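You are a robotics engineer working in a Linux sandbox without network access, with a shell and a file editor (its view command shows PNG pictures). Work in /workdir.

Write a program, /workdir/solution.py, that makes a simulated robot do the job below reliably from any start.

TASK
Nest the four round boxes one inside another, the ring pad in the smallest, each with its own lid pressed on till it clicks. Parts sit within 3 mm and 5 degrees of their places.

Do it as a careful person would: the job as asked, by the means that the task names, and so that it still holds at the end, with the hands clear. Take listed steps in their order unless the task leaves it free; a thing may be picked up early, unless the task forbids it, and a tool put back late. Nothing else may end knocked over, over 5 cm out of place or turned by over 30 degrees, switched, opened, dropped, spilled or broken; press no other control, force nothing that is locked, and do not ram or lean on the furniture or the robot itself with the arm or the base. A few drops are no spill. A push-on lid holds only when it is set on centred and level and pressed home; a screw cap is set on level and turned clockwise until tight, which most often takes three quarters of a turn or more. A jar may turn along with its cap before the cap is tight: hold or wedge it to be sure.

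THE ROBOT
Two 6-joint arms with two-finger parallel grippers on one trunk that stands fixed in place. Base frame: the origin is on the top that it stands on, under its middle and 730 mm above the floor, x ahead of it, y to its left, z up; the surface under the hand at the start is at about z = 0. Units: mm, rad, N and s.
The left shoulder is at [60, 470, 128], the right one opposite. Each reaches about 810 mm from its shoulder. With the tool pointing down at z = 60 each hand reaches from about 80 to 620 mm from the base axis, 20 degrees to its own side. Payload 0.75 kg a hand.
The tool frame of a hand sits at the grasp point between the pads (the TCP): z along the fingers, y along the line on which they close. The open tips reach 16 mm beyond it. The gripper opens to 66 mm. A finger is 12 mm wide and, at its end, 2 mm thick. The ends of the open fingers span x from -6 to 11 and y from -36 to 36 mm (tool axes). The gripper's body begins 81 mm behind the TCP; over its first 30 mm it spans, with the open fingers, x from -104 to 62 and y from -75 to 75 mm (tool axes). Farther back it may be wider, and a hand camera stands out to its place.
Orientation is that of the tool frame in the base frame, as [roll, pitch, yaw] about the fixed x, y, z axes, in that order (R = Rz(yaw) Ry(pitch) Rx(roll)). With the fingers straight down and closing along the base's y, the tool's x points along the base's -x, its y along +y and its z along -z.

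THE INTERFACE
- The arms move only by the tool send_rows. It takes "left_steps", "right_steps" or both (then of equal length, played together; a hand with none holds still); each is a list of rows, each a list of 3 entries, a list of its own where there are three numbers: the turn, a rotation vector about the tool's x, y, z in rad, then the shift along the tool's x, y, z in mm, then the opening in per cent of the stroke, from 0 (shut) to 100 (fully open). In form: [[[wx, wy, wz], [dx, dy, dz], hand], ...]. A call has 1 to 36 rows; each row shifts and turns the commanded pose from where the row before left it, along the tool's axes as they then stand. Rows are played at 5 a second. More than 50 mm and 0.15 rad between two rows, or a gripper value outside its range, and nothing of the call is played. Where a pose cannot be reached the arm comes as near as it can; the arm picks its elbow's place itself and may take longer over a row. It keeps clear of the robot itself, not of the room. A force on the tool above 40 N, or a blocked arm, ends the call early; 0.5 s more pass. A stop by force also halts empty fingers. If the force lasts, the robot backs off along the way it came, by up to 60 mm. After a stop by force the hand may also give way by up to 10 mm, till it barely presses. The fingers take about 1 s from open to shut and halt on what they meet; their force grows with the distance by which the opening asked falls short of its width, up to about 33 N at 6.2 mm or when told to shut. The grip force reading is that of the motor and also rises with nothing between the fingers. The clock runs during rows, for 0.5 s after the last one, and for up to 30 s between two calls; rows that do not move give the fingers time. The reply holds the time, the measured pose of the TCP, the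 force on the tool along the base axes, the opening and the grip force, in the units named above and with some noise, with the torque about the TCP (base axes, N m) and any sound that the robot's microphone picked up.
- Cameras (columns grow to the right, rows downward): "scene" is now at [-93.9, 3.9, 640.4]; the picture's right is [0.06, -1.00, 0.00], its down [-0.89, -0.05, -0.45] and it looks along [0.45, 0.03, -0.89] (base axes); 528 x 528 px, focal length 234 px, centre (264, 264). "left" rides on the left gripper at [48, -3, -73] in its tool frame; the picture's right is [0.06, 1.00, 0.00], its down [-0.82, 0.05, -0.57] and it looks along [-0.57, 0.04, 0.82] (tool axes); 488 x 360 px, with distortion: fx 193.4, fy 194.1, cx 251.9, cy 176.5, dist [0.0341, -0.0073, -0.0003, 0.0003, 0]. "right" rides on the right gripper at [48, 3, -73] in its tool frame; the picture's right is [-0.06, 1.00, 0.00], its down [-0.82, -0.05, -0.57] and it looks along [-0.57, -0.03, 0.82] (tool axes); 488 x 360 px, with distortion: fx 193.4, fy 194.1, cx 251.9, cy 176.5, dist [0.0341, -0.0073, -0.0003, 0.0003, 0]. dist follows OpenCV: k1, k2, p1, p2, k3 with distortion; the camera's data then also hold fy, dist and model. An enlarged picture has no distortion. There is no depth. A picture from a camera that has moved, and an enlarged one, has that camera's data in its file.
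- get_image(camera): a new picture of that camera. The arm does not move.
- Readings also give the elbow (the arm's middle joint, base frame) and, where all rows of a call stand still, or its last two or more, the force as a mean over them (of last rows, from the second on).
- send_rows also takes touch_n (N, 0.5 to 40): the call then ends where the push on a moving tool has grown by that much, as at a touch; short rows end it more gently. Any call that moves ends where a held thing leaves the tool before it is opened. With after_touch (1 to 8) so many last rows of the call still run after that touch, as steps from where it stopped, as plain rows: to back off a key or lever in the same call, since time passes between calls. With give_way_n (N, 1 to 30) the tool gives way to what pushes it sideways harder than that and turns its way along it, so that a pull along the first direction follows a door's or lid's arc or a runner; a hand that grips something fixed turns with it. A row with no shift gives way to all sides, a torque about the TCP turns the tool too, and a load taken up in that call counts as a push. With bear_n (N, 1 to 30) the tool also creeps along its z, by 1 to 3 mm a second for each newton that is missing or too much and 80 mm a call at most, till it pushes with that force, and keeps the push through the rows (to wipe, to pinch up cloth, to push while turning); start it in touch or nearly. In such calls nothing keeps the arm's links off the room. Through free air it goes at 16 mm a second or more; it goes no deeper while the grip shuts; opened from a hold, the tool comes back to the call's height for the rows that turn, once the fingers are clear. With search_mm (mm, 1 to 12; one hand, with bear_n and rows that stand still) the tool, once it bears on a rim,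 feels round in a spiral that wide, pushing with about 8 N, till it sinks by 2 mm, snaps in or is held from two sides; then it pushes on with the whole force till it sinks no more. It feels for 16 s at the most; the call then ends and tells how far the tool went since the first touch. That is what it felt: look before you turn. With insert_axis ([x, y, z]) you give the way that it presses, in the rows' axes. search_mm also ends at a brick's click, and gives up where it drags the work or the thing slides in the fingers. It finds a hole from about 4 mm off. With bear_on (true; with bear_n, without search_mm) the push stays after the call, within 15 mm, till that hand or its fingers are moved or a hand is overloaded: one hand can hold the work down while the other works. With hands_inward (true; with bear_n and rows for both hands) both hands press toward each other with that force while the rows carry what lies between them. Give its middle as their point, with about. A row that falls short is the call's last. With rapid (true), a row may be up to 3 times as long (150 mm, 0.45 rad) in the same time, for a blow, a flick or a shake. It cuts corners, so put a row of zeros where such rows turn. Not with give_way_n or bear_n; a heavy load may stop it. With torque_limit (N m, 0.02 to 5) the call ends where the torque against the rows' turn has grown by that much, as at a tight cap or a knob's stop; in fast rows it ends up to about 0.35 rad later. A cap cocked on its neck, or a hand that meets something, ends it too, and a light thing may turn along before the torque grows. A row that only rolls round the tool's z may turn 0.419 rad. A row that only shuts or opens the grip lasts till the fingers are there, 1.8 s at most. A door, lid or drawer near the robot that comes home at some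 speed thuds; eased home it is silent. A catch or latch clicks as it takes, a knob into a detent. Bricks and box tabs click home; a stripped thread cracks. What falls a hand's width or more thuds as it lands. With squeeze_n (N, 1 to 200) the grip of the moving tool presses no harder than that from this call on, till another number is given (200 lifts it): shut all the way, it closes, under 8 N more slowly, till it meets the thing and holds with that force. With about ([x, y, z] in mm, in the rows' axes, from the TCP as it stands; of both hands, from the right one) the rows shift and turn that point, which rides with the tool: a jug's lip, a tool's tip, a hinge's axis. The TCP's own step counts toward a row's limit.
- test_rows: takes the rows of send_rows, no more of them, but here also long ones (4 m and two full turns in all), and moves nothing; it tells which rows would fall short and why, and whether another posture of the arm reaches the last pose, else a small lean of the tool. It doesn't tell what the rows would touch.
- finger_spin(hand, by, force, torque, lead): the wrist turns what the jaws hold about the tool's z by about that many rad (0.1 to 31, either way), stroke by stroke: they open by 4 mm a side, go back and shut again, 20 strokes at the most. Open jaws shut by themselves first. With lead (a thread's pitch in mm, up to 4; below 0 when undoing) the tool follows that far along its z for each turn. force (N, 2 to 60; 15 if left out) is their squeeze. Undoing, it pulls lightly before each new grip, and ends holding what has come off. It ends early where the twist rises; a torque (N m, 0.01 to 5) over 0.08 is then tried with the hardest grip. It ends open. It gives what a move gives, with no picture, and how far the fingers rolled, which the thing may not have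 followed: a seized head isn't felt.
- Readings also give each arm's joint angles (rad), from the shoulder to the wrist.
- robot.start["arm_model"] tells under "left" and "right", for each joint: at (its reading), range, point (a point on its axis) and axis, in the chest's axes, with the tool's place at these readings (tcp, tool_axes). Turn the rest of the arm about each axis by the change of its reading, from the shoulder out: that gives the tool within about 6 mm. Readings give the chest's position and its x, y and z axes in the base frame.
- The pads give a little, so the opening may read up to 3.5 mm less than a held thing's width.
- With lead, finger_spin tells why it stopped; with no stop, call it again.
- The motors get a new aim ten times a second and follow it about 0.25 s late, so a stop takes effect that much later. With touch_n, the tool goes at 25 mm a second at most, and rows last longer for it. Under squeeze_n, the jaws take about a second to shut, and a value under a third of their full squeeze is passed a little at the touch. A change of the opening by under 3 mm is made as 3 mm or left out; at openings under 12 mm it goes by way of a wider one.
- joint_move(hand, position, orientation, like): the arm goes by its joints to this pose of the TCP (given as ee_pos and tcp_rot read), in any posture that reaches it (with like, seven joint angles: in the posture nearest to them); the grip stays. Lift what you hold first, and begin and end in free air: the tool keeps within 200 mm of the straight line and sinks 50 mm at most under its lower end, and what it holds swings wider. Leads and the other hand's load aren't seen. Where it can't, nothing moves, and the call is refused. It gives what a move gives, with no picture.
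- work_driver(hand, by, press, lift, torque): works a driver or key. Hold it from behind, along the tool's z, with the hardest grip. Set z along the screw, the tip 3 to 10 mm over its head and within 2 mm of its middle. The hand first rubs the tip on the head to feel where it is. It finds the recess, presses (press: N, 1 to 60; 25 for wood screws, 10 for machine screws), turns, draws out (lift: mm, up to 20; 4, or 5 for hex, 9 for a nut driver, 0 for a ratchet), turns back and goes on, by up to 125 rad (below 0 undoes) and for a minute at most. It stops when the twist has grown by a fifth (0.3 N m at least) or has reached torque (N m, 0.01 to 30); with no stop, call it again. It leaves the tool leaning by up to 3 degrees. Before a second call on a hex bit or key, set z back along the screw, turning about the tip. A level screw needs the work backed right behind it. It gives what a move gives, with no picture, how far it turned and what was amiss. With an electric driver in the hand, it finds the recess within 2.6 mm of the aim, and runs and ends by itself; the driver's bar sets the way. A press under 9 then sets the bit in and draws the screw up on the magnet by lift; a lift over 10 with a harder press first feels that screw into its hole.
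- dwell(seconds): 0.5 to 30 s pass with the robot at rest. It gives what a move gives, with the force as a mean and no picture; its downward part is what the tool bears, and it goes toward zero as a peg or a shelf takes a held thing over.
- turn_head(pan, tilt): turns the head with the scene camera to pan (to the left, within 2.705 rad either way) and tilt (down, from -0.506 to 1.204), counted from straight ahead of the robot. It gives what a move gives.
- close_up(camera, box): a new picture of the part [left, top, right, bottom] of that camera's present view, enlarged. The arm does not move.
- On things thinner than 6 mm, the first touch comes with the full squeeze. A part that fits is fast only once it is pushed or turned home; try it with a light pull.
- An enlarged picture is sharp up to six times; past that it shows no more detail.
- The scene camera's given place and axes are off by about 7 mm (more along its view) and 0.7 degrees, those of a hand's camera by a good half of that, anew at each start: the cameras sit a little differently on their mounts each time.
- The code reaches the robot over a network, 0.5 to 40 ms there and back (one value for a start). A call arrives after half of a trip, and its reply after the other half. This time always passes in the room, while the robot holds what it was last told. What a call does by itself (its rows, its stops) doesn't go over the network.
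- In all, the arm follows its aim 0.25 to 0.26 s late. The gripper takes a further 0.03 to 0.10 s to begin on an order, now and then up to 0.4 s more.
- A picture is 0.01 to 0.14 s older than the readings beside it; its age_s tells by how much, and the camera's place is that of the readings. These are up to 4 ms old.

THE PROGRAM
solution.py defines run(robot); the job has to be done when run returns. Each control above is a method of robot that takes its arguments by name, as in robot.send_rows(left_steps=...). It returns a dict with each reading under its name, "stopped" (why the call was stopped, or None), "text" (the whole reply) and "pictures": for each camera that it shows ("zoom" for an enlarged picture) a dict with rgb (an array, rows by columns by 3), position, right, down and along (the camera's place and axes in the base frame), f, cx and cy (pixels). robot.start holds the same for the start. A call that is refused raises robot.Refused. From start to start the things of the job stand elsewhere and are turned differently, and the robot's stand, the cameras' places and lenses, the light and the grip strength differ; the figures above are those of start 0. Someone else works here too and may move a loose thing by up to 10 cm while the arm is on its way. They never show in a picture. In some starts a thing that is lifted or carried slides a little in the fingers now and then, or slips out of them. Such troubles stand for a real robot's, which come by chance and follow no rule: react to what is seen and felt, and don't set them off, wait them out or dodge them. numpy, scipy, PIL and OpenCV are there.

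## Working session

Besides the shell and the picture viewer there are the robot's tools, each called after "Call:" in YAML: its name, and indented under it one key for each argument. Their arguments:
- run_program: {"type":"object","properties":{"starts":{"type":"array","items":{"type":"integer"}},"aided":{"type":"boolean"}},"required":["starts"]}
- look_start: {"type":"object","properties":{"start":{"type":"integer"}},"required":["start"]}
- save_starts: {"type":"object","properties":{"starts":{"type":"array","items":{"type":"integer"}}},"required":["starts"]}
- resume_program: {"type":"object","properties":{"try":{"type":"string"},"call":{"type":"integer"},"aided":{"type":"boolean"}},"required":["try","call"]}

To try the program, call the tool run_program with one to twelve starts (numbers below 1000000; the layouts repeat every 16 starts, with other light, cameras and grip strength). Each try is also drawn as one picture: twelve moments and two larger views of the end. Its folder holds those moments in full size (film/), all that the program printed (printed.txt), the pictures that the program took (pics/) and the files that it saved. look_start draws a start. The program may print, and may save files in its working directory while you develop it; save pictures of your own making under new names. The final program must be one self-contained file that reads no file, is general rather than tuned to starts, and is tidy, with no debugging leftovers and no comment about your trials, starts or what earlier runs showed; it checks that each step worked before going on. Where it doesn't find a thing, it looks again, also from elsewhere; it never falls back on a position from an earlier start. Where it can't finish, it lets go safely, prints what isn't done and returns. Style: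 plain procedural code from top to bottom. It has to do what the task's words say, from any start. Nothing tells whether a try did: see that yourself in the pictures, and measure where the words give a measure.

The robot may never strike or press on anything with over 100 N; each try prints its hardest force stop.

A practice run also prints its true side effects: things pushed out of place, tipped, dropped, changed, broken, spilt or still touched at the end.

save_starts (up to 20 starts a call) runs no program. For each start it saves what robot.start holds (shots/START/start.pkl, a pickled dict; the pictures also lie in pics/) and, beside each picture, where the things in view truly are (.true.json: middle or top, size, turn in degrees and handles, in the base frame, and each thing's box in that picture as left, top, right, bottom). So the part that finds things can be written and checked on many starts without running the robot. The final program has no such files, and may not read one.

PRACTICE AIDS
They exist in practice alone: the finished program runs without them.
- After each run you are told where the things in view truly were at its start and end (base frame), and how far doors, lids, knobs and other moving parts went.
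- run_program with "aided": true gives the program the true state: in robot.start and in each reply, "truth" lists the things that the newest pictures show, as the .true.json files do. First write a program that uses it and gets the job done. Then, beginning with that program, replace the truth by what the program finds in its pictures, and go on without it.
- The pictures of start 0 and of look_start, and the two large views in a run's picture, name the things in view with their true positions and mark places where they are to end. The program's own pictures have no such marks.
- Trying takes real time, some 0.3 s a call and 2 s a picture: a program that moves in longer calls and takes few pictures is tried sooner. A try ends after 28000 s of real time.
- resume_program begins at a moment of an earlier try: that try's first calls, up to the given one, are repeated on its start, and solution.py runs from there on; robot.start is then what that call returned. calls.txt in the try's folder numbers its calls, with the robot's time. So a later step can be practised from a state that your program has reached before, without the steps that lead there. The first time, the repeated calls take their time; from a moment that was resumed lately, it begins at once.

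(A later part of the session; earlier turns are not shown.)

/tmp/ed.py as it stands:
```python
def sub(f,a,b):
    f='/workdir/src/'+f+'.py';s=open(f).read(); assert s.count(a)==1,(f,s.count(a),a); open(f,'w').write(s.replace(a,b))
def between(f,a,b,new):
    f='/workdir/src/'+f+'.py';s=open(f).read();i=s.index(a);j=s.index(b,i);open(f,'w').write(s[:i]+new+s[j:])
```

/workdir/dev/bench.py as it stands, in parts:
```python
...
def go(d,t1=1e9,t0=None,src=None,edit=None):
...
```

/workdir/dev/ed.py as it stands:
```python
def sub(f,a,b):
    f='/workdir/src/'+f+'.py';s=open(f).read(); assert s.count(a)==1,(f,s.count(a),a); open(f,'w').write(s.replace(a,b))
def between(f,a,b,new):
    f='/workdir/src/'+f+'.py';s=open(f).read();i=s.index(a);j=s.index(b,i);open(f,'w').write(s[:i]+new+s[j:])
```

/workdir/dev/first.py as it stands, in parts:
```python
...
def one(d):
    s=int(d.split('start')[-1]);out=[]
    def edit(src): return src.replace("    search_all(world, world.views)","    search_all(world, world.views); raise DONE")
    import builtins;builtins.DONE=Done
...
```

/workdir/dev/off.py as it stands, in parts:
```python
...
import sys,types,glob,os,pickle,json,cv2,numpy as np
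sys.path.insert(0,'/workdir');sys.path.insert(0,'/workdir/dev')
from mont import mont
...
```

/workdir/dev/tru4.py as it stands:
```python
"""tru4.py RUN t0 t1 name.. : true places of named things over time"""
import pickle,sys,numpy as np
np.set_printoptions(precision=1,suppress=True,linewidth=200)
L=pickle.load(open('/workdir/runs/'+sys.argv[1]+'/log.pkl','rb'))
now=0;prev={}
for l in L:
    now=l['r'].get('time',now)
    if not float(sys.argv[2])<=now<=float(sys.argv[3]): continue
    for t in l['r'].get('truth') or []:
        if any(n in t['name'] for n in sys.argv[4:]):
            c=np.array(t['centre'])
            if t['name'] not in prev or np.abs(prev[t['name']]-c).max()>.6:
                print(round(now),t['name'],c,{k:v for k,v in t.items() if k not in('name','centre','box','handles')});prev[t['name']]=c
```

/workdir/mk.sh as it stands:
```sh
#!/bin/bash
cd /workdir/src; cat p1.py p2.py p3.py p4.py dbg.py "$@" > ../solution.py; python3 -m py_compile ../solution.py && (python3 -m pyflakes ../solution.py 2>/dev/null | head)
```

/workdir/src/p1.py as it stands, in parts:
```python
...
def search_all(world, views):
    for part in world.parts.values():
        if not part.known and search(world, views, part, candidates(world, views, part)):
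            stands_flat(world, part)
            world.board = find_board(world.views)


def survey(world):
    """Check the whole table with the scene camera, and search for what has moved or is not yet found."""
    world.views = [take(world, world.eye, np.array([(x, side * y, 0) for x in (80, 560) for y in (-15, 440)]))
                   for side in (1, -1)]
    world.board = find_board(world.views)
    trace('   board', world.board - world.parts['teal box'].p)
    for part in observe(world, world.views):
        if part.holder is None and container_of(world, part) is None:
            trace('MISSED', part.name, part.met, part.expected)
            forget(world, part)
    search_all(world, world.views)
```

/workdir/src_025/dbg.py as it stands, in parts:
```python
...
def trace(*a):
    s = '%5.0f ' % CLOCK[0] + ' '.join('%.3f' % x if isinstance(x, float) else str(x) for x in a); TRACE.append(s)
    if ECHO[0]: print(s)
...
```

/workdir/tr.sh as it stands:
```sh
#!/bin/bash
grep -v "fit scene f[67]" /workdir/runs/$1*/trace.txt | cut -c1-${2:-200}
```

```bash
cd /workdir && ./mk.sh x6.py && cd dev && python3 - <<'E'
from bench import *
import builtins;builtins.DONE=Done
S=go('/workdir/runs/020_start112',edit=lambda src:src.replace("    search_all(world, world.views)","    search_all(world, world.views); raise DONE"))
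print('\n'.join(l for l in S.TRACE if 'way' in l))
E
grep -A12 "PICK purple lid" /workdir/runs/020_start112/trace.txt | head -14 | cut -c1-150
```

```text
    7     way teal box [256.27   5.91   6.76] [-3. -1.] 174/174 beyond -157.731 score 191.400
    7     way teal box [266.08   8.52   7.46] [-22.  -5.] 174/174 beyond -147.919 score 174.000
    7     way pink box [ 160.29 -274.3     8.54] [-0. -0.] 242/267 beyond -47.699 score 266.200
    7     way pink box [ 160.45 -273.85    9.35] [-28.  21.] 231/266 beyond -48.152 score 231.000
    7     way yellow box [411.44 136.92   8.32] [-1.  1.] 182/194 beyond -2.558 score 200.200
    7     way yellow box [411.82 135.95   9.3 ] [-61.  14.] 176/193 beyond -2.182 score 176.000
    7     way yellow box [412.08 136.04   7.53] [-43.  23.] 173/190 beyond -1.916 score 181.650
    7     way yellow box [415.53 137.62   1.31] [0. 1.] 169/192 beyond 1.525 score 130.130
    7     way purple box [127.22 -96.34  10.3 ] [-0.  0.] 245/262 beyond -33.223 score 269.500
    7     way purple box [127.19 -96.5   11.34] [-25.  18.] 250/262 beyond -33.195 score 250.000
    7     way teal lid [186.5  293.57   8.86] [-0. -2.] 150/168 beyond -44.431 score 165.000
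    7     way teal lid [186.81 294.39   8.56] [ 1. -9.] 150/168 beyond -43.610 score 150.000
    7     way pink lid [ 363.41 -169.82    8.25] [-1. -0.] 159/173 beyond -50.588 score 174.900
    7     way pink lid [ 363.92 -169.89    7.94] [-5. -3.] 159/175 beyond -50.079 score 159.000
    7     way yellow lid [358.05 330.81   8.95] [-0. -1.] 170/180 beyond -5.190 score 187.000
    7     way yellow lid [358.41 331.14   8.59] [-1. -4.] 170/180 beyond -4.856 score 170.000
    7     way yellow lid [358.85 331.29   7.82] [-4. -1.] 169/180 beyond -4.708 score 153.420
    7     way yellow lid [360.32 332.42   4.46] [-2. -2.] 167/180 beyond -3.579 score 128.590
    7     way purple lid [411.54  10.34   8.51] [-0.  0.] 119/183 beyond -2.458 score 130.900
    7     way purple lid [414.94  11.01   8.2 ] [336. -65.] 130/196 beyond 0.944 score 130.000
    7     way purple lid [416.41  10.84   6.36] [341. -33.] 134/199 beyond 2.411 score 140.700
    7     way purple lid [418.33  10.38   0.12] [-0.  0.] 116/186 beyond 4.328 score 89.320
    7     way purple lid [428.86  42.97   9.07] [-0. -0.] 16/204 beyond 14.859 score 12.320
    7     way purple lid [429.19  43.01   9.07] [ -6. -12.] 18/206 beyond 15.191 score 12.600
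    7     way purple lid [422.9   43.05   7.26] [285.  -7.] 15/186 beyond 8.896 score 15.750
    7     way purple lid [435.58  43.2    0.09] [-0. -0.] 16/207 beyond 21.582 score 16.396
    7     way purple lid [437.07 -22.4    9.1 ] [ 0. -0.] 12/242 beyond 23.068 score 9.240
    7     way purple lid [429.37 -22.77   9.08] [ 0. -2.] 16/236 beyond 15.374 score 11.200
    7     way purple lid [429.97 -22.74   7.28] [288.  -2.] 18/220 beyond 15.967 score 18.900
    7     way purple lid [444.24 -22.38   0.13] [ 0. -0.] 12/243 beyond 30.239 score 13.200
    7     way purple lid [254.95   5.04  12.  ] [0. 0.] 0/316 beyond -159.050 score 0.000
    7     way purple lid [254.95   5.04  12.  ] [0. 0.] 0/316 beyond -159.050 score 0.000
    7     way purple lid [ 160.49 -274.59   12.  ] [0. 0.] 0/121 beyond -49.412 score 0.000
    7     way purple lid [ 160.49 -274.59   12.  ] [0. 0.] 0/121 beyond -49.412 score 0.000
    7     way purple lid [411.  136.4  12. ] [0. 0.] 0/60 beyond -2.999 score 0.000
    7     way purple lid [411.  136.4  12. ] [0. 0.] 0/60 beyond -2.999 score 0.000
    7     way grey pad [109.98 -25.53   7.62] [-0.  0.] 173/200 beyond -15.981 score 190.300
    7     way grey pad [114.28 -25.93   8.67] [-145.   21.] 174/184 beyond -20.278 score 174.000
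   69 PICK purple lid right lean 0.349 side 0 bearings 0.932 1.401 cost 2.400
   76    move r [441.1   0.   77.8] short [-1.8  0.5  2.7] [ 0.6 -7.5  6.5  6.7 -0.5 -8.1] F [15.9 14.9  3.3] st 573
   76    fit right f486 yeb:28/29 pul:46/110
   76    purple lid 46/110 [408.58   6.77   7.41] axis [330. -60.]
   76    fit right f193 pul:128/155
   76    fit right f193 pul:125/154
   76    dz purple lid 1.433 0.000
   76 TROUBLE the purple lid is not where it should be
   83    move r [ 330.9 -450.5  185.2] short [-0.8 -0.7 -1.1] [-3.1 -4.4  7.8  1.  -6.1 -2. ] F [7.6 1.6 1.6] st 384
   84    fit scene f726 teb:180/180 pib:244/266 yeb:169/190 pub:212/262 tel:148/168 pil:162/176 yel:166/179 pul:119/195 grp:65/65
   84 STEP the lid on the purple box 1
   84 CHECKPOINT close_box_purple_1 call 53
   84 PICK purple lid right lean 0.262 side 0 bearings 1.719 1.399 cost 2.542
   90    move r [409.4   0.8  86. ] short [0.1 1.2 1. ] [ 0.4 -1.2 -0.2  2.4 -4.5  1.8] F [-11.6 -14.4  -6.6] st 574
```

Call:
run_program:
  starts: [113,115,117,118,119,120,121,122,123,124]
  aided: true

```text
start 113: the program ran to its end; ended at 263 s after 116 calls; force stops 0; side effects: none; picture: runs/026_start113/film.png
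truly, at the start (base frame, mm): pink round box middle [147.0, -266.0, 45.0], turned -121.0 degrees; yellow round box middle [440.0, 147.0, 34.0], turned 15.0 degrees; purple round box middle [143.0, -8.0, 22.0], turned -97.0 degrees; ring pad middle [169.0, 77.0, 20.0], turned 113.0 degrees; teal round lid middle [223.0, 299.0, 28.0], turned 69.0 degrees; pink round lid middle [393.0, -229.0, 26.0], turned 81.0 degrees; yellow round lid middle [412.0, 284.0, 25.0], turned 29.0 degrees; purple round lid middle [446.0, -8.0, 23.0], turned 94.0 degrees; teal round box middle [295.0, 5.0, 57.0], turned -90.0 degrees; round box board middle [295.0, 5.0, 5.0], turned 90.0 degrees
truly, at the end (base frame, mm): pink round box middle [147.0, -266.0, 45.0], turned -121.0 degrees; yellow round box middle [440.0, 147.0, 34.0], turned 16.0 degrees; purple round box middle [124.0, -10.0, 19.0], turned -66.0 degrees; ring pad middle [110.0, 77.0, 11.0], turned 90.0 degrees; teal round lid middle [223.0, 299.0, 28.0], turned 69.0 degrees; pink round lid middle [393.0, -229.0, 26.0], turned 81.0 degrees; yellow round lid middle [412.0, 284.0, 25.0], turned 29.0 degrees; purple round lid middle [467.0, -11.0, 20.0], turned 77.0 degrees
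Trying again: the purple box is not where it should be
Trying again: the purple box does not lie as it seemed to
Trying again: the fingers missed the purple box
Trying again: no hand can take the purple box to its place
Trying again: no hand can take the purple box to its place
Trying again: no hand can take the purple box to its place
Trying again: no hand can take the purple box to its place
Not done: the ring pad in the purple box
Not done: the lid on the purple box
Not done: the pink box in the teal one
Not done: the yellow box in the pink one
Not done: the purple box in the middle of the yellow one
Not done: the lid on the yellow box
Not done: the yellow box in the middle of the pink one
Not done: the lid on the pink box
Not done: the pink box in the middle of the teal one
Not done: the lid on the teal box

start 115: the program ran to its end; ended at 657 s after 504 calls; force stops 0; side effects: none; picture: runs/026_start115/film.png
truly, at the start (base frame, mm): pink round box middle [136.0, -297.0, 45.0], turned 104.0 degrees; yellow round box middle [459.0, 117.0, 33.0], turned 103.0 degrees; purple round box middle [196.0, -159.0, 22.0], turned -119.0 degrees; ring pad middle [183.0, 91.0, 20.0], turned 167.0 degrees; teal round lid middle [233.0, 240.0, 28.0], turned -90.0 degrees; pink round lid middle [400.0, -288.0, 26.0], turned 35.0 degrees; yellow round lid middle [429.0, 346.0, 21.0], turned 129.0 degrees; purple round lid middle [432.0, 8.0, 23.0], turned 28.0 degrees; teal round box middle [295.0, 5.0, 57.0], turned -90.0 degrees; round box board middle [295.0, 5.0, 5.0], turned 90.0 degrees
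truly, at the end (base frame, mm): teal round lid middle [294.0, 7.0, 103.0], turned -100.0 degrees
Trying again: 'teal box'
Trying again: 'teal box'
Trying again: 'teal box'
Trying again: 'teal box'
Trying again: 'teal box'
Trying again: 'teal box'
Trying again: 'teal box'
Trying again: 'teal box'
Trying again: 'teal box'
Trying again: 'teal box'
Trying again: 'teal box'
Trying again: 'teal box'
Trying again: 'teal box'
Trying again: 'teal box'
Trying again: 'teal box'
Trying again: 'teal box'
Trying again: 'teal box'
Trying again: 'teal box'
Trying again: 'teal box'
Trying again: 'teal box'
Trying again: 'teal box'
Trying again: 'teal box'
Trying again: 'teal box'
Trying again: 'teal box'
Trying again: 'teal box'
Trying again: 'teal box'
Trying again: 'teal box'
Trying again: 'teal box'
Trying again: 'teal box'

start 117: the program ran to its end; ended at 665 s after 506 calls; force stops 0; side effects: none; picture: runs/026_start117/film.png
truly, at the start (base frame, mm): pink round box middle [170.0, -280.0, 45.0], turned -28.0 degrees; yellow round box middle [390.0, 170.0, 34.0], turned -90.0 degrees; purple round box middle [190.0, -120.0, 22.0], turned -90.0 degrees; ring pad middle [147.0, -23.0, 20.0], turned 41.0 degrees; teal round lid middle [219.0, 325.0, 28.0], turned 31.0 degrees; pink round lid middle [392.0, -256.0, 26.0], turned -48.0 degrees; yellow round lid middle [426.0, 288.0, 25.0], turned 28.0 degrees; purple round lid middle [405.0, -105.0, 23.0], turned -90.0 degrees; teal round box middle [295.0, 5.0, 57.0], turned -90.0 degrees; round box board middle [295.0, 5.0, 5.0], turned 90.0 degrees
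truly, at the end (base frame, mm): teal round lid middle [295.0, 5.0, 103.0], turned 10.0 degrees
Trying again: the purple box is not where it should be
Trying again: 'teal box'
Trying again: 'teal box'
Trying again: 'teal box'
Trying again: 'teal box'
Trying again: 'teal box'
Trying again: 'teal box'
Trying again: 'teal box'
Trying again: 'teal box'
Trying again: 'teal box'
Trying again: 'teal box'
Trying again: 'teal box'
Trying again: 'teal box'
Trying again: 'teal box'
Trying again: 'teal box'
Trying again: 'teal box'
Trying again: 'teal box'
Trying again: 'teal box'
Trying again: 'teal box'
Trying again: 'teal box'
Trying again: 'teal box'
Trying again: 'teal box'
Trying again: 'teal box'
Trying again: 'teal box'
Trying again: 'teal box'
Trying again: 'teal box'
Trying again: 'teal box'
Trying again: 'teal box'
Trying again: 'teal box'

start 118: the program ran to its end; ended at 655 s after 491 calls; force stops 0; side effects: none; picture: runs/026_start118/film.png
truly, at the start (base frame, mm): pink round box middle [184.0, -282.0, 45.0], turned 88.0 degrees; yellow round box middle [450.0, 141.0, 34.0], turned 77.0 degrees; purple round box middle [159.0, -158.0, 22.0], turned 40.0 degrees; ring pad middle [175.0, 23.0, 20.0], turned 5.0 degrees; teal round lid middle [223.0, 302.0, 28.0], turned -56.0 degrees; pink round lid middle [353.0, -273.0, 26.0], turned 5.0 degrees; yellow round lid middle [441.0, 296.0, 25.0], turned 149.0 degrees; purple round lid middle [435.0, -95.0, 23.0], turned 74.0 degrees; teal round box middle [295.0, 5.0, 57.0], turned -90.0 degrees; round box board middle [295.0, 5.0, 5.0], turned 90.0 degrees
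truly, at the end (base frame, mm): teal round lid middle [294.0, 7.0, 103.0], turned -74.0 degrees
Trying again: 'teal box'
Trying again: 'teal box'
Trying again: 'teal box'
Trying again: 'teal box'
Trying again: 'teal box'
Trying again: 'teal box'
Trying again: 'teal box'
Trying again: 'teal box'
Trying again: 'teal box'
Trying again: 'teal box'
Trying again: 'teal box'
Trying again: 'teal box'
Trying again: 'teal box'
Trying again: 'teal box'
Trying again: 'teal box'
Trying again: 'teal box'
Trying again: 'teal box'
Trying again: 'teal box'
Trying again: 'teal box'
Trying again: 'teal box'
Trying again: 'teal box'
Trying again: 'teal box'
Trying again: 'teal box'
Trying again: 'teal box'
Trying again: 'teal box'
Trying again: 'teal box'
Trying again: 'teal box'
Trying again: 'teal box'
Trying again: 'teal box'

start 119: the program ran to its end; ended at 751 s after 548 calls; force stops 0; side effects: none; picture: runs/026_start119/film.png
truly, at the start (base frame, mm): pink round box middle [246.0, -269.0, 45.0], turned -157.0 degrees; yellow round box middle [479.0, 212.0, 34.0], turned -130.0 degrees; purple round box middle [206.0, 89.0, 22.0], turned 124.0 degrees; ring pad middle [230.0, -9.0, 20.0], turned 103.0 degrees; teal round lid middle [280.0, 344.0, 28.0], turned -42.0 degrees; pink round lid middle [432.0, -281.0, 25.0], turned 139.0 degrees; yellow round lid middle [486.0, 356.0, 23.0], turned -148.0 degrees; teal round box middle [345.0, 55.0, 57.0], turned -90.0 degrees; round box board middle [345.0, 55.0, 5.0], turned 90.0 degrees
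truly, at the end (base frame, mm): teal round lid middle [343.0, 55.0, 103.0], turned -68.0 degrees; teal round box middle [343.0, 55.0, 57.0], turned -92.0 degrees; round box board middle [345.0, 55.0, 5.0], turned 90.0 degrees
Trying again: 'teal box'
Trying again: 'teal box'
Trying again: 'teal box'
Trying again: 'teal box'
Trying again: 'teal box'
Trying again: 'teal box'
Trying again: 'teal box'
Trying again: 'teal box'
Trying again: 'teal box'
Trying again: 'teal box'
Trying again: 'teal box'
Trying again: 'teal box'
Trying again: 'teal box'
Trying again: 'teal box'
Trying again: 'teal box'
Trying again: 'teal box'
Trying again: 'teal box'
Trying again: 'teal box'
Trying again: 'teal box'
Trying again: 'teal box'
Trying again: 'teal box'
Trying again: 'teal box'
Trying again: 'teal box'
Trying again: 'teal box'
Trying again: 'teal box'
Trying again: 'teal box'
Trying again: 'teal box'
Trying again: 'teal box'

start 120: the program ran to its end; ended at 729 s after 529 calls; force stops 0; side effects: none; picture: runs/026_start120/film.png
truly, at the start (base frame, mm): pink round box middle [172.0, -287.0, 44.0], turned 177.0 degrees; yellow round box middle [460.0, 138.0, 34.0], turned -161.0 degrees; purple round box middle [219.0, -97.0, 22.0], turned -28.0 degrees; ring pad middle [230.0, -13.0, 20.0], turned -103.0 degrees; teal round lid middle [278.0, 210.0, 28.0], turned 81.0 degrees; pink round lid middle [334.0, -379.0, 26.0], turned -13.0 degrees; yellow round lid middle [467.0, 262.0, 25.0], turned -69.0 degrees; purple round lid middle [503.0, -159.0, 23.0], turned 27.0 degrees; teal round box middle [345.0, -45.0, 57.0], turned -90.0 degrees; round box board middle [345.0, -45.0, 5.0], turned 90.0 degrees
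truly, at the end (base frame, mm): teal round lid middle [345.0, -42.0, 103.0], turned 70.0 degrees; teal round box middle [345.0, -42.0, 57.0], turned -89.0 degrees; round box board middle [345.0, -45.0, 5.0], turned 90.0 degrees
Trying again: 'teal box'
Trying again: 'teal box'
Trying again: 'teal box'
Trying again: 'teal box'
Trying again: 'teal box'
Trying again: 'teal box'
Trying again: 'teal box'
Trying again: 'teal box'
Trying again: 'teal box'
Trying again: 'teal box'
Trying again: 'teal box'
Trying again: 'teal box'
Trying again: 'teal box'
Trying again: 'teal box'
Trying again: 'teal box'
Trying again: 'teal box'
Trying again: 'teal box'
Trying again: 'teal box'
Trying again: 'teal box'
Trying again: 'teal box'
Trying again: 'teal box'
Trying again: 'teal box'
Trying again: 'teal box'
Trying again: 'teal box'
Trying again: 'teal box'
Trying again: 'teal box'
Trying again: 'teal box'
Trying again: 'teal box'
Trying again: 'teal box'

start 121: the program ran to its end; ended at 611 s after 480 calls; force stops 0; side effects: none; picture: runs/026_start121/film.png
truly, at the start (base frame, mm): pink round box middle [204.0, -212.0, 45.0], turned 162.0 degrees; yellow round box middle [486.0, 155.0, 34.0], turned -7.0 degrees; purple round box middle [201.0, -93.0, 22.0], turned -114.0 degrees; ring pad middle [212.0, 9.0, 20.0], turned 126.0 degrees; teal round lid middle [270.0, 321.0, 28.0], turned -61.0 degrees; pink round lid middle [448.0, -273.0, 26.0], turned -54.0 degrees; yellow round lid middle [493.0, 330.0, 21.0], turned -35.0 degrees; purple round lid middle [495.0, -4.0, 23.0], turned -151.0 degrees; teal round box middle [345.0, 5.0, 57.0], turned -90.0 degrees; round box board middle [345.0, 5.0, 5.0], turned 90.0 degrees
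truly, at the end (base frame, mm): teal round lid middle [345.0, 6.0, 103.0], turned -83.0 degrees
Trying again: the grey pad is not where it should be
Trying again: 'teal box'
Trying again: 'teal box'
Trying again: 'teal box'
Trying again: 'teal box'
Trying again: 'teal box'
Trying again: 'teal box'
Trying again: 'teal box'
Trying again: 'teal box'
Trying again: 'teal box'
Trying again: 'teal box'
Trying again: 'teal box'
Trying again: 'teal box'
Trying again: 'teal box'
Trying again: 'teal box'
Trying again: 'teal box'
Trying again: 'teal box'
Trying again: 'teal box'
Trying again: 'teal box'
Trying again: 'teal box'
Trying again: 'teal box'
Trying again: 'teal box'
Trying again: 'teal box'
Trying again: 'teal box'
Trying again: 'teal box'
Trying again: 'teal box'
Trying again: 'teal box'
Trying again: 'teal box'

start 122: the program ran to its end; ended at 550 s after 444 calls; force stops 0; side effects: none; picture: runs/026_start122/film.png
truly, at the start (base frame, mm): pink round box middle [202.0, -271.0, 45.0], turned -104.0 degrees; yellow round box middle [420.0, 203.0, 34.0], turned 170.0 degrees; purple round box middle [160.0, 37.0, 22.0], turned -93.0 degrees; ring pad middle [170.0, 110.0, 20.0], turned -90.0 degrees; teal round lid middle [233.0, 240.0, 28.0], turned -90.0 degrees; pink round lid middle [373.0, -277.0, 26.0], turned -74.0 degrees; yellow round lid middle [403.0, 331.0, 25.0], turned -128.0 degrees; purple round lid middle [413.0, -57.0, 23.0], turned 2.0 degrees; teal round box middle [295.0, 5.0, 57.0], turned -90.0 degrees; round box board middle [295.0, 5.0, 5.0], turned 90.0 degrees
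truly, at the end (base frame, mm): teal round lid middle [296.0, 5.0, 103.0], turned -102.0 degrees
Trying again: the purple box is not where it should be
Trying again: 'teal box'
Trying again: 'teal box'
Trying again: 'teal box'
Trying again: 'teal box'
Trying again: 'teal box'
Trying again: 'teal box'
Trying again: 'teal box'
Trying again: 'teal box'
Trying again: 'teal box'
Trying again: 'teal box'
Trying again: 'teal box'
Trying again: 'teal box'
Trying again: 'teal box'
Trying again: 'teal box'
Trying again: 'teal box'
Trying again: 'teal box'
Trying again: 'teal box'
Trying again: 'teal box'
Trying again: 'teal box'
Trying again: 'teal box'
Trying again: 'teal box'
Trying again: 'teal box'
Trying again: 'teal box'
Trying again: 'teal box'
Trying again: 'teal box'
Trying again: 'teal box'
Trying again: 'teal box'
Trying again: 'teal box'

start 123: the program ran to its end; ended at 424 s after 157 calls; force stops 0; side effects: none; picture: runs/026_start123/film.png
truly, at the start (base frame, mm): pink round box middle [213.0, -243.0, 45.0], turned -172.0 degrees; yellow round box middle [471.0, 153.0, 34.0], turned -4.0 degrees; purple round box middle [201.0, -62.0, 22.0], turned -113.0 degrees; ring pad middle [205.0, 10.0, 20.0], turned 138.0 degrees; teal round lid middle [268.0, 142.0, 28.0], turned -173.0 degrees; pink round lid middle [415.0, -232.0, 26.0], turned 21.0 degrees; yellow round lid middle [432.0, 289.0, 24.0], turned 4.0 degrees; purple round lid middle [497.0, -91.0, 23.0], turned 58.0 degrees; teal round box middle [345.0, -45.0, 57.0], turned -90.0 degrees; round box board middle [345.0, -45.0, 5.0], turned 90.0 degrees
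truly, at the end (base frame, mm): pink round box middle [213.0, -243.0, 45.0], turned -172.0 degrees; yellow round box middle [471.0, 153.0, 34.0], turned -4.0 degrees; purple round box middle [221.0, -120.0, 22.0], turned -104.0 degrees; ring pad middle [221.0, -120.0, 23.0], turned 167.0 degrees; teal round lid middle [268.0, 142.0, 28.0], turned -173.0 degrees; pink round lid middle [415.0, -232.0, 26.0], turned 21.0 degrees; yellow round lid middle [432.0, 289.0, 24.0], turned 4.0 degrees; purple round lid middle [515.0, -90.0, 21.0], turned -3.0 degrees; teal round box middle [345.0, -45.0, 57.0], turned -90.0 degrees; round box board middle [345.0, -45.0, 5.0], turned 90.0 degrees
Trying again: no hand can take the grey pad to its place
Trying again: no hand can take the grey pad to its place
Trying again: no hand can take the grey pad to its place
Trying again: no hand can take the grey pad to its place
Trying again: no hand can take the grey pad to its place
Not done: the ring pad in the purple box
Not done: the lid on the purple box
Not done: the pink box in the teal one
Not done: the yellow box in the pink one
Not done: the purple box in the middle of the yellow one
Not done: the lid on the yellow box
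Not done: the yellow box in the middle of the pink one
Not done: the lid on the pink box
Not done: the pink box in the middle of the teal one
Not done: the lid on the teal box

start 124: the program ran to its end; ended at 672 s after 512 calls; force stops 0; side effects: none; picture: runs/026_start124/film.png
truly, at the start (base frame, mm): pink round box middle [171.0, -289.0, 45.0], turned -91.0 degrees; yellow round box middle [438.0, 137.0, 34.0], turned -176.0 degrees; purple round box middle [155.0, -62.0, 22.0], turned -47.0 degrees; ring pad middle [170.0, 110.0, 20.0], turned -90.0 degrees; teal round lid middle [220.0, 304.0, 28.0], turned 39.0 degrees; pink round lid middle [430.0, -297.0, 24.0], turned 83.0 degrees; yellow round lid middle [450.0, 303.0, 23.0], turned 23.0 degrees; purple round lid middle [460.0, 38.0, 22.0], turned -144.0 degrees; teal round box middle [295.0, 5.0, 57.0], turned -90.0 degrees; round box board middle [295.0, 5.0, 5.0], turned 90.0 degrees
truly, at the end (base frame, mm): teal round lid middle [296.0, 6.0, 103.0], turned 21.0 degrees
Trying again: 'teal box'
Trying again: 'teal box'
Trying again: 'teal box'
Trying again: 'teal box'
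Trying again: 'teal box'
Trying again: 'teal box'
Trying again: 'teal box'
Trying again: 'teal box'
Trying again: 'teal box'
Trying again: 'teal box'
Trying again: 'teal box'
Trying again: 'teal box'
Trying again: 'teal box'
Trying again: 'teal box'
Trying again: 'teal box'
Trying again: 'teal box'
Trying again: 'teal box'
Trying again: 'teal box'
Trying again: 'teal box'
Trying again: 'teal box'
Trying again: 'teal box'
Trying again: 'teal box'
Trying again: 'teal box'
Trying again: 'teal box'
Trying again: 'teal box'
Trying again: 'teal box'
Trying again: 'teal box'
Trying again: 'teal box'
Trying again: 'teal box'
```

```bash
cd /workdir && python3 - <<'E'
import sys;sys.path.insert(0,'/workdir/dev')
from ed import *
sub('p1',"trace('   board', world.board - world.parts['teal box'].p)","trace('   board', world.board)")
E
./tr.sh 026_start113 190 | awk '$1>=120 && $1<=235' | grep -v "   fit" | grep -v "move . \[ *3[23][0-9.]* *-\?45" | grep -vE "dz (yellow|pink)" | cut -c1-140 | head -90; python3 dev/tru4.py 026_start113 50 330 "purple round box" | cut -c1-220
```

```text
  120    move r [447.8  -8.   27.2] short [0.5 1.  0.2] [ 0.6  1.6 -3.1  0.4 -2.1  0.1] F [4.3 3.8 0.9] st 564
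  122 gap 14.300 of 16.000
  124    move r [448.7  -8.3  57.3] short [ 0.2  1.  -0.8] [  0.5   7.9 -12.1   0.4   7.    0.3] F [-5.7 -5.5 -5.2] st 569
  124    purple lid 201/248 [448.97  -8.12  39.49] axis [ 3. 42.] held [ 6.38  0.14 16.47] [-380.  -13.]
  130    move r [463.1  -9.2  46.7] short [ 1.2 -1.2  0. ] [-3.1  2.  -4.3  0.2  5.3 -2.1] F [-7.4 -6.8 -2.2] st 554
  133    move r [464.2 -11.4  29.6] short [0.3 1.1 1.1] [ 0.3 -0.1 -2.4  2.5 -1.3 -0.5] F [-13.8 -14.4  -3.6] st 551
  135    move r [465.   -9.3  27.2] short [-0.6 -1.  -2.1] [ 0.2  0.8  4.4 -2.4 -1.   1.7] F [1.8 1.  2. ] st 550
  139    move r [463.9 -11.2  65.2] short [1.1 1.9 2.2] [ -0.3   4.7 -14.6   3.2   6.   -2.5] F [-9.5 -9.7 -6.3] st 559
  145    board [-1.29  1.54 -0.  ]
  145     way purple box [444.74 -51.18   9.  ] [-0. -0.] 7/108 beyond -11.256 score 7.700
  145     way purple box [444.59 -50.97   9.  ] [-2. -4.] 6/107 beyond -11.415 score 6.000
  145     way purple box [439.47 -51.07   7.18] [322.  -1.] 5/104 beyond -16.530 score 3.675
  145     way purple box [451.77 -51.49   0.03] [-0. -0.] 6/106 beyond -4.225 score 4.620
  145     way purple box [454.74  -6.33   8.98] [0. 0.] 107/202 beyond -1.259 score 117.700
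  145     way purple box [463.85  -2.94   9.14] [ -45. -469.] 65/199 beyond 7.848 score 45.995
  145     way purple box [441.83  -6.16   7.21] [356. -26.] 82/125 beyond -14.170 score 60.270
  145     way purple box [462.32  -5.98   0.03] [0. 0.] 104/201 beyond 6.315 score 80.080
  145     way purple box [454.7   -6.35   9.02] [0. 0.] 107/202 beyond -1.300 score 117.700
  145     way purple box [453.91  -6.68   9.1 ] [26. 33.] 105/201 beyond -2.092 score 105.000
  145     way purple box [463.41 -21.09   7.19] [323.   0.] 12/146 beyond 7.410 score 12.600
  145     way purple box [462.28  -6.02   0.06] [0. 0.] 104/201 beyond 6.275 score 80.080
  145     way purple box [297.3    6.47  12.  ] [0. 0.] 0/214 beyond -158.703 score 0.000
  145     way purple box [297.3    6.47  12.  ] [0. 0.] 0/214 beyond -158.703 score 0.000
  145     way purple box [ 147.76 -264.95   12.01] [0. 0.] 0/107 beyond -11.760 score 0.000
  145     way purple box [ 147.76 -264.95   12.01] [0. 0.] 0/107 beyond -11.760 score 0.000
  145     way purple box [442.74 148.52  12.  ] [0. 0.] 0/50 beyond -13.257 score 0.000
  145     way purple box [442.74 148.52  12.  ] [0. 0.] 0/50 beyond -13.257 score 0.000
  145     way purple lid [109.77 -50.05   9.  ] [-0. -0.] 9/174 beyond 26.234 score 6.930
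  145     way purple lid [110. -35.   9.] [0. 0.] 0/210 beyond 26.000 score 0.000
  145     way purple lid [110.  -35.    7.2] [-285.    0.] 0/92 beyond 26.000 score 0.000
  145     way purple lid [102.39 -45.98  -0.01] [-0. -0.] 8/172 beyond 33.610 score 8.800
  145     way purple lid [150.43  30.66   9.04] [0. 0.] 12/243 beyond -14.432 score 13.200
  145     way purple lid [127.43  38.18   9.01] [1. 0.] 11/225 beyond 8.571 score 7.700
  145     way purple lid [120.   35.    7.2] [-285.    0.] 0/92 beyond 16.000 score 0.000
  145     way purple lid [113.8   36.06  -0.01] [-0. -0.] 12/222 beyond 22.196 score 12.702
  145     way purple lid [297.32   6.46  12.  ] [0. 0.] 0/248 beyond -158.682 score 0.000
  145     way purple lid [297.32   6.46  12.  ] [0. 0.] 0/248 beyond -158.682 score 0.000
  145     way purple lid [ 147.77 -264.96   12.01] [0. 0.] 0/137 beyond -11.770 score 0.000
  145     way purple lid [ 147.77 -264.96   12.01] [0. 0.] 0/137 beyond -11.770 score 0.000
  145     way purple lid [442.77 148.5   12.  ] [0. 0.] 0/57 beyond -13.229 score 0.000
  145     way purple lid [442.77 148.5   12.  ] [0. 0.] 0/57 beyond -13.229 score 0.000
  145     way grey pad [127.05  -4.37   9.55] [0. 0.] 113/240 beyond 8.948 score 87.010
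  145     way grey pad [125.51  -5.23   9.62] [-252. -209.] 148/234 beyond 10.490 score 103.600
  145     way grey pad [132.3   -3.57   7.86] [-504.  -47.] 104/233 beyond 3.697 score 109.200
  145     way grey pad [130.12  -4.1    0.53] [0. 0.] 108/241 beyond 5.882 score 83.160
  145     way grey pad [110.68  78.81   7.26] [-0. -0.] 137/138 beyond 25.321 score 105.490
  145     way grey pad [114.8   80.26   9.08] [-184.  -60.] 112/125 beyond 21.195 score 78.400
  145     way grey pad [117.76  79.25   6.8 ] [-405.  -27.] 56/93 beyond 18.235 score 58.800
  145     way grey pad [112.8   79.65   0.37] [ 0. -0.] 137/138 beyond 23.196 score 150.700
  145 STEP the ring pad in the purple box 0
  145 CHECKPOINT insert_pad_grey_0 call 67
  145 ASIDE purple box [ 420. -100.    9.] 2.598
  145 PICK purple box right lean 0.349 side 0 bearings 1.651 1.061 cost 2.598
  161    move r [453.2  -5.6  84.3] short [ 1.6 -0.8  1. ] [ -4.1   5.8 -13.7   3.   11.9   2.1] F [-11.6 -10.2  -3.9] st 573
  161     way purple box [464.09 -17.9    9.29] [ 0. -0.] 54/162 beyond 8.089 score 41.580
  161     way purple box [468.62 -12.52   4.47] [-307.   97.] 57/160 beyond 12.616 score 39.900
  161     way purple box [458.72 -14.91   8.09] [314. -22.] 48/155 beyond 2.715 score 50.400
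  161     way purple box [463.38 -13.25   4.54] [-0. -0.] 53/154 beyond 7.379 score 40.810
  161    purple box 64/153 [461.62 -12.04   6.92] axis [ 19. -19.]
  161     way purple box [463.28 -16.8    8.93] [0. 0.] 79/217 beyond 7.277 score 63.972
  161     way purple box [467.65 -12.16   8.54] [-315.  189.] 79/189 beyond 11.653 score 55.300
  161     way purple box [459.42 -10.48   6.03] [417. 135.] 101/175 beyond 3.422 score 106.050
  161     way purple box [464.24 -15.31   4.86] [ 0. -0.] 71/193 beyond 8.239 score 54.670
  161     way purple box [447.03  23.48   9.12] [-0.  0.] 14/123 beyond -8.972 score 15.400
  161     way purple box [446.32  22.03   9.07] [-14.  22.] 16/123 beyond -9.680 score 16.000
  161     way purple box [449.47  29.36   7.26] [327.   7.] 15/119 beyond -6.533 score 12.180
  161     way purple box [448.89  30.75   0.17] [-0.  0.] 15/110 beyond -7.106 score 11.550
  161     way purple box [501.86  -6.09   9.08] [-0.  0.] 14/181 beyond 45.858 score 10.780
  161     way purple box [502.42  -4.95   9.07] [-31.  17.] 15/179 beyond 46.422 score 10.500
  161     way purple box [493.61 -18.05   7.22] [317.   2.] 18/154 beyond 37.610 score 13.230
  161     way purple box [504.04   0.14   0.1 ] [-0.  0.] 15/170 beyond 48.035 score 16.500
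  161     way purple box [296.06   7.98  12.  ] [0. 0.] 0/0 beyond -159.939 score 0.000
  161     way purple box [296.06   7.98  12.  ] [0. 0.] 0/0 beyond -159.939 score 0.000
  161     way purple box [ 147.84 -264.15   12.01] [0. 0.] 0/0 beyond -11.838 score 0.000
  161     way purple box [ 147.84 -264.15   12.01] [0. 0.] 0/0 beyond -11.838 score 0.000
  161     way purple box [440.83 150.74  12.  ] [0. 0.] 0/0 beyond -15.175 score 0.000
  161     way purple box [440.83 150.74  12.  ] [0. 0.] 0/0 beyond -15.175 score 0.000
  161    dz purple box -2.975 0.454
  161     way purple lid [296.07   7.97  12.  ] [0. 0.] 0/0 beyond -157.927 score 0.000
  161     way purple lid [296.07   7.97  12.  ] [0. 0.] 0/0 beyond -157.927 score 0.000
  161     way purple lid [ 147.76 -264.12   12.01] [0. 0.] 0/0 beyond -13.760 score 0.000
  161     way purple lid [ 147.76 -264.12   12.01] [0. 0.] 0/0 beyond -13.760 score 0.000
  161     way purple lid [440.88 150.68  12.  ] [0. 0.] 0/0 beyond -13.119 score 0.000
  161     way purple lid [440.88 150.68  12.  ] [0. 0.] 0/0 beyond -13.119 score 0.000
  161 TROUBLE the purple box is not where it should be
  170    board [-2.07  2.03 -0.  ]
  170     way purple lid [155.47 -41.39   9.01] [-0. -0.] 8/198 beyond -21.466 score 8.800
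  170     way purple lid [155.88 -41.07   9.01] [ 0. -1.] 8/199 beyond -21.876 score 8.000
  170     way purple lid [140.12 -48.92   9.04] [ 0. -0.] 7/176 beyond -6.120 score 7.700
  170     way purple lid [140.62 -48.8    9.04] [ 0. -0.] 5/176 beyond -6.617 score 5.000
54 purple round box [127. -11.  41.] {'size': [44.0, 43.0, 26.0], 'yaw': -65.0, 'tilt': 0, 'foot_top_z': [28.0, 55.0]}
57 purple round box [128. -10.  27.] {'size': [44.0, 43.0, 26.0], 'yaw': -65.0, 'tilt': 1, 'foot_top_z': [13.0, 40.0]}
59 purple round box [128.  -9.  22.] {'size': [44.0, 43.0, 26.0], 'yaw': -65.0, 'tilt': 0, 'foot_top_z': [9.0, 35.0]}
60 purple round box [124. -10.  19.] {'size': [44.0, 43.0, 26.0], 'yaw': -66.0, 'tilt': 18, 'foot_top_z': [-2.0, 40.0]}
```

```bash
cd /workdir && ./tr.sh 026_start123 190 | awk '$1>=120 && $1<=300' | grep -v "   fit" | grep -v "move . \[ *3[23][0-9.]* *-\?45" | grep -vE "dz (yellow|pink)| way " | cut -c1-140 | tail -50; python3 dev/tru4.py 026_start123 120 330 pad "purple round box" | cut -c1-220
```

```text
  198    move r [171.5   8.9  16.7] short [1.3 1.1 0.9] [-1.   1.8 -5.5 -3.6  2.2 -1.6] F [ 0.4 -5.7 -0.4] st 488
  200    move r [173.7   9.5  17.3] short [-0.9  0.5  0.3] [ 2.3  1.4 -3.4 -0.4  3.4  2.1] F [ -0.6 -10.5  -2. ] st 488
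  203 gap 33.100 of 35.300
  205    move r [173.2   9.1  47. ] short [0.4 0.5 0.4] [ 0.1  1.  -2.6 -2.   1.2 -1.2] F [ 0.   0.  -3.5] st 494
  205    grey pad 97/103 [178.08   9.23  35.82] axis [-416.   -1.] held [ 0.25  0.21 12.29] [5. 0.]
  213    move r [ 221.6 -119.5   82.4] short [-1.3 -0.4 -0.4] [ 2.4 -1.2  3.2  0.4 -0.5  0.1] F [1.7 2.2 0.1] st 422
  213    grey pad 102/103 [ 220.9  -120.18   70.33] axis [0. 0.] held [ 0.44  0.16 12.02] [ 3. -0.]
  213    purple box 233/235 [ 219.98 -120.08    9.  ] axis [0. 0.]
  215    move r [ 221.2 -118.9   62.6] short [-0.9 -0.7 -0.8] [ 1.8 -2.3  6.2 -1.  -4.6  2.2] F [0.6 1.9 0.8] st 414
  215    grey pad 102/104 [ 220.93 -119.35   50.57] axis [ 1. -0.] held [ 0.5   0.18 12.03] [ 3. -1.]
  215    purple box 176/177 [ 219.77 -120.1     9.  ] axis [0. 0.]
  218    move r [ 221.4 -119.5   51.4] short [-1.2 -0.2 -0.6] [ 2.8  0.2  2.1 -0.2 -0.6  3. ] F [3.8 4.4 0.6] st 410
  218    grey pad 103/104 [ 220.87 -119.89   39.31] axis [-1. -3.] held [ 0.53  0.18 12.06] [ 5. -1.]
  218    purple box 155/155 [ 219.87 -120.12    9.  ] axis [0. 0.]
  219    move r [ 220.1 -120.7   49.6] short [0.2 1.1 1.2] [ 0.8 -3.6  0.8 -0.4 -4.9  1.4] F [-3.3 -5.7 -3.1] st 410
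  221    move r [ 220.8 -119.6   51. ] short [-0.5 -0.1 -0.2] [ 1.2  0.3  0.3 -0.3  0.7  1.5] F [-0.9 -2.7 -3.5] st 410
  224    move r [ 220.7 -118.7   36.4] short [-0.4 -0.9 -0.2] [ 0.7 -3.1  5.3 -1.4 -3.1  1.8] F [2.8 7.  1.1] st 406
  224 pad [  0.44   0.92 -10.36] 10.558
  228    move r [ 221.9 -118.8   76.3] short [-1.   0.   0.2] [ 1.8 -1.3  1.1  1.2  0.5  3.9] F [-0.4 -0.6 -4.7] st 421
  228    dz grey pad 3.227 0.043
  228    grey pad 36/52 [ 220.35 -117.83   15.22] axis [41. 14.]
  228    purple box 327/334 [ 219.75 -121.06    8.99] axis [0. 0.]
  228 RESULT grey pad [0.6  3.23 3.23] 0.043
  228    dz grey pad 3.227 0.043
  236    move r [ 220.2 -121.2   50.9] short [-0.4  0.1 -0.1] [ 0.5  1.1 -1.3  1.1  1.9 -1.9] F [-1.3 -2.1 -0.2] st 409
  239    move r [ 220.7 -120.5   31. ] short [-0.9 -0.5 -1.3] [ 1.9  2.7  0.8 -0.6  1.3  5.5] F [-1.6 -3.4 -1.1] st 402
  242    move r [ 221.5 -119.1   77.4] short [-0.8 -1.4 -1.4] [-0.1  0.9  3.7  0.8  1.7  2.9] F [ 2.1  4.1 -2.8] st 418
  243    dz grey pad 4.462 0.038
  243    grey pad 81/105 [ 221.26 -117.94   16.46] axis [-38.   1.]
  243    purple box 234/234 [ 219.07 -121.92    8.99] axis [0. 0.]
  243 RESULT grey pad [2.19 3.97 4.46] 0.038
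  243    dz grey pad 4.462 0.038
  250    move r [ 219.5 -121.3   51.6] short [-0.5 -0.6 -0.8] [ 0.6 -1.5  5.3 -0.2 -4.9  1.9] F [1.8 7.8 1.6] st 406
  254    move r [ 219.5 -121.5   31. ] short [-0.4 -0.4 -1.2] [-0.3  2.2  1.3  1.9 -0.9 -1.1] F [2.2 2.4 3. ] st 399
  257    move r [ 219.2 -121.8   76.7] short [ 0.4  0.3 -0.7] [ 0.8  2.3 -0.7 -2.7 -1.3  5.4] F [ 1.1  0.1 -2.5] st 415
  258    dz grey pad 0.949 0.083
  258    grey pad 26/34 [ 219.02 -119.69   12.94] axis [80. 24.]
  258    purple box 329/331 [ 219.07 -122.46    8.99] axis [0. 0.]
  258 RESULT grey pad [-0.05  2.77  0.95] 0.083
  258    dz grey pad 0.949 0.083
  258    board [-1.83  1.05 -0.  ]
  258    dz purple lid -2.736 0.260
  258 STEP the ring pad in the purple box 2
  258 CHECKPOINT insert_pad_grey_2 call 134
  258 TROUBLE no hand can take the grey pad to its place
  296    board [-1.85  1.05 -0.  ]
  296    dz purple lid -2.995 0.260
  296 STEP the ring pad in the purple box 3
  296 CHECKPOINT insert_pad_grey_3 call 139
  296 TROUBLE no hand can take the grey pad to its place
122 purple round box [157. -60.  13.] {'size': [44.0, 43.0, 26.0], 'yaw': -77.0, 'tilt': 0, 'foot_top_z': [0.0, 26.0]}
122 ring pad [175.   9.  16.] {'size': [35.0, 35.0, 21.0], 'yaw': 118.0, 'tilt': 23, 'foot_top_z': [-3.0, 35.0]}
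169 purple round box [156. -60.  13.] {'size': [44.0, 43.0, 26.0], 'yaw': -78.0, 'tilt': 0, 'foot_top_z': [0.0, 26.0]}
171 purple round box [157. -60.  44.] {'size': [44.0, 43.0, 26.0], 'yaw': -78.0, 'tilt': 0, 'foot_top_z': [31.0, 57.0]}
178 purple round box [ 220. -120.   43.] {'size': [44.0, 43.0, 26.0], 'yaw': -104.0, 'tilt': 1, 'foot_top_z': [30.0, 56.0]}
181 purple round box [ 220. -120.   27.] {'size': [44.0, 43.0, 26.0], 'yaw': -104.0, 'tilt': 1, 'foot_top_z': [14.0, 40.0]}
183 purple round box [ 221. -120.   22.] {'size': [44.0, 43.0, 26.0], 'yaw': -104.0, 'tilt': 0, 'foot_top_z': [9.0, 35.0]}
205 ring pad [175.   9.  46.] {'size': [35.0, 35.0, 21.0], 'yaw': 118.0, 'tilt': 23, 'foot_top_z': [27.0, 65.0]}
213 ring pad [ 222. -121.   81.] {'size': [35.0, 35.0, 21.0], 'yaw': 169.0, 'tilt': 2, 'foot_top_z': [70.0, 92.0]}
215 ring pad [ 222. -120.   61.] {'size': [35.0, 35.0, 21.0], 'yaw': 169.0, 'tilt': 2, 'foot_top_z': [50.0, 72.0]}
218 ring pad [ 222. -120.   50.] {'size': [35.0, 35.0, 21.0], 'yaw': 169.0, 'tilt': 1, 'foot_top_z': [39.0, 61.0]}
219 ring pad [ 221. -121.   48.] {'size': [35.0, 35.0, 21.0], 'yaw': 169.0, 'tilt': 2, 'foot_top_z': [37.0, 60.0]}
221 ring pad [ 221. -120.   49.] {'size': [35.0, 35.0, 21.0], 'yaw': 169.0, 'tilt': 2, 'foot_top_z': [38.0, 61.0]}
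224 ring pad [ 221. -119.   35.] {'size': [35.0, 35.0, 21.0], 'yaw': 169.0, 'tilt': 2, 'foot_top_z': [24.0, 46.0]}
226 ring pad [ 221. -119.   23.] {'size': [35.0, 35.0, 21.0], 'yaw': 167.0, 'tilt': 0, 'foot_top_z': [12.0, 33.0]}
239 ring pad [ 221. -119.   22.] {'size': [35.0, 35.0, 21.0], 'yaw': 167.0, 'tilt': 0, 'foot_top_z': [12.0, 33.0]}
242 ring pad [ 221. -120.   23.] {'size': [35.0, 35.0, 21.0], 'yaw': 167.0, 'tilt': 0, 'foot_top_z': [12.0, 33.0]}
254 ring pad [ 221. -120.   22.] {'size': [35.0, 35.0, 21.0], 'yaw': 167.0, 'tilt': 0, 'foot_top_z': [12.0, 33.0]}
257 ring pad [ 221. -120.   23.] {'size': [35.0, 35.0, 21.0], 'yaw': 167.0, 'tilt': 0, 'foot_top_z': [12.0, 33.0]}
```

```bash
cd /workdir && for r in runs/0{19,20,21,22,23,24,26}_*; do echo -n "$(basename $r): "; grep -B4 "RESULT grey pad" $r/trace.txt | grep -E "dz grey|RESULT|grey pad [0-9]" | awk '/dz grey/{printf "dz %.1f/%.2f ", $5,$6} /grey pad [0-9]+\//{printf "%s ", $4} /RESULT/{printf "| "}'; echo; done | cut -c1-150 | paste - - | column -t -s$'\t' | cut -c1-200; cd dev; python3 replay.py 026_start123 228 258 | grep -E "RESULT|way" | head -30
```

```text
  228 RESULT grey pad [0.6  3.23 3.23] 0.043
  243 RESULT grey pad [2.19 3.97 4.46] 0.038
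  258 RESULT grey pad [-0.05  2.77  0.95] 0.083
  258     way grey pad [521.53  14.7    8.95] [ 0. -0.] 38/231 beyond 19.526 score 29.260
  258     way grey pad [521.28  14.49   8.95] [16. -0.] 38/232 beyond 19.276 score 26.600
  258     way grey pad [553.48   8.57   7.28] [419.  -1.] 59/249 beyond 51.485 score 43.365
  258     way grey pad [529.58  14.8   -0.02] [ 0. -0.] 39/233 beyond 27.580 score 42.900
  258     way grey pad [560.5    7.45   9.06] [ 0. -0.] 41/253 beyond 58.503 score 31.570
  258     way grey pad [560.02   7.76   9.06] [28. -2.] 41/253 beyond 58.018 score 28.700
  258     way grey pad [553.51   6.34   7.25] [420.   0.] 59/260 beyond 51.510 score 43.365
  258     way grey pad [529.52   3.78  -0.06] [ 0. -0.] 40/288 beyond 27.521 score 44.000
  258     way grey pad [430.  15.   9.] [0. 0.] 0/0 beyond -72.000 score 0.000
  258     way grey pad [430.  15.   9.] [0. 0.] 0/0 beyond -72.000 score 0.000
  258     way grey pad [343.84 -47.04  12.  ] [0. 0.] 0/0 beyond -158.158 score 0.000
  258     way grey pad [343.84 -47.04  12.  ] [0. 0.] 0/0 beyond -158.158 score 0.000
  258     way grey pad [ 220.14 -233.53   11.99] [0. 0.] 11/105 beyond -38.139 score 12.100
  258     way grey pad [ 220.18 -233.11   11.99] [8. 1.] 13/107 beyond -38.181 score 13.000
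  258     way grey pad [462.05 153.62  11.99] [0. 0.] 28/56 beyond -39.951 score 30.800
  258     way grey pad [462.07 153.47  11.99] [10. 29.] 27/56 beyond -39.929 score 27.000bash: column: command not found
```

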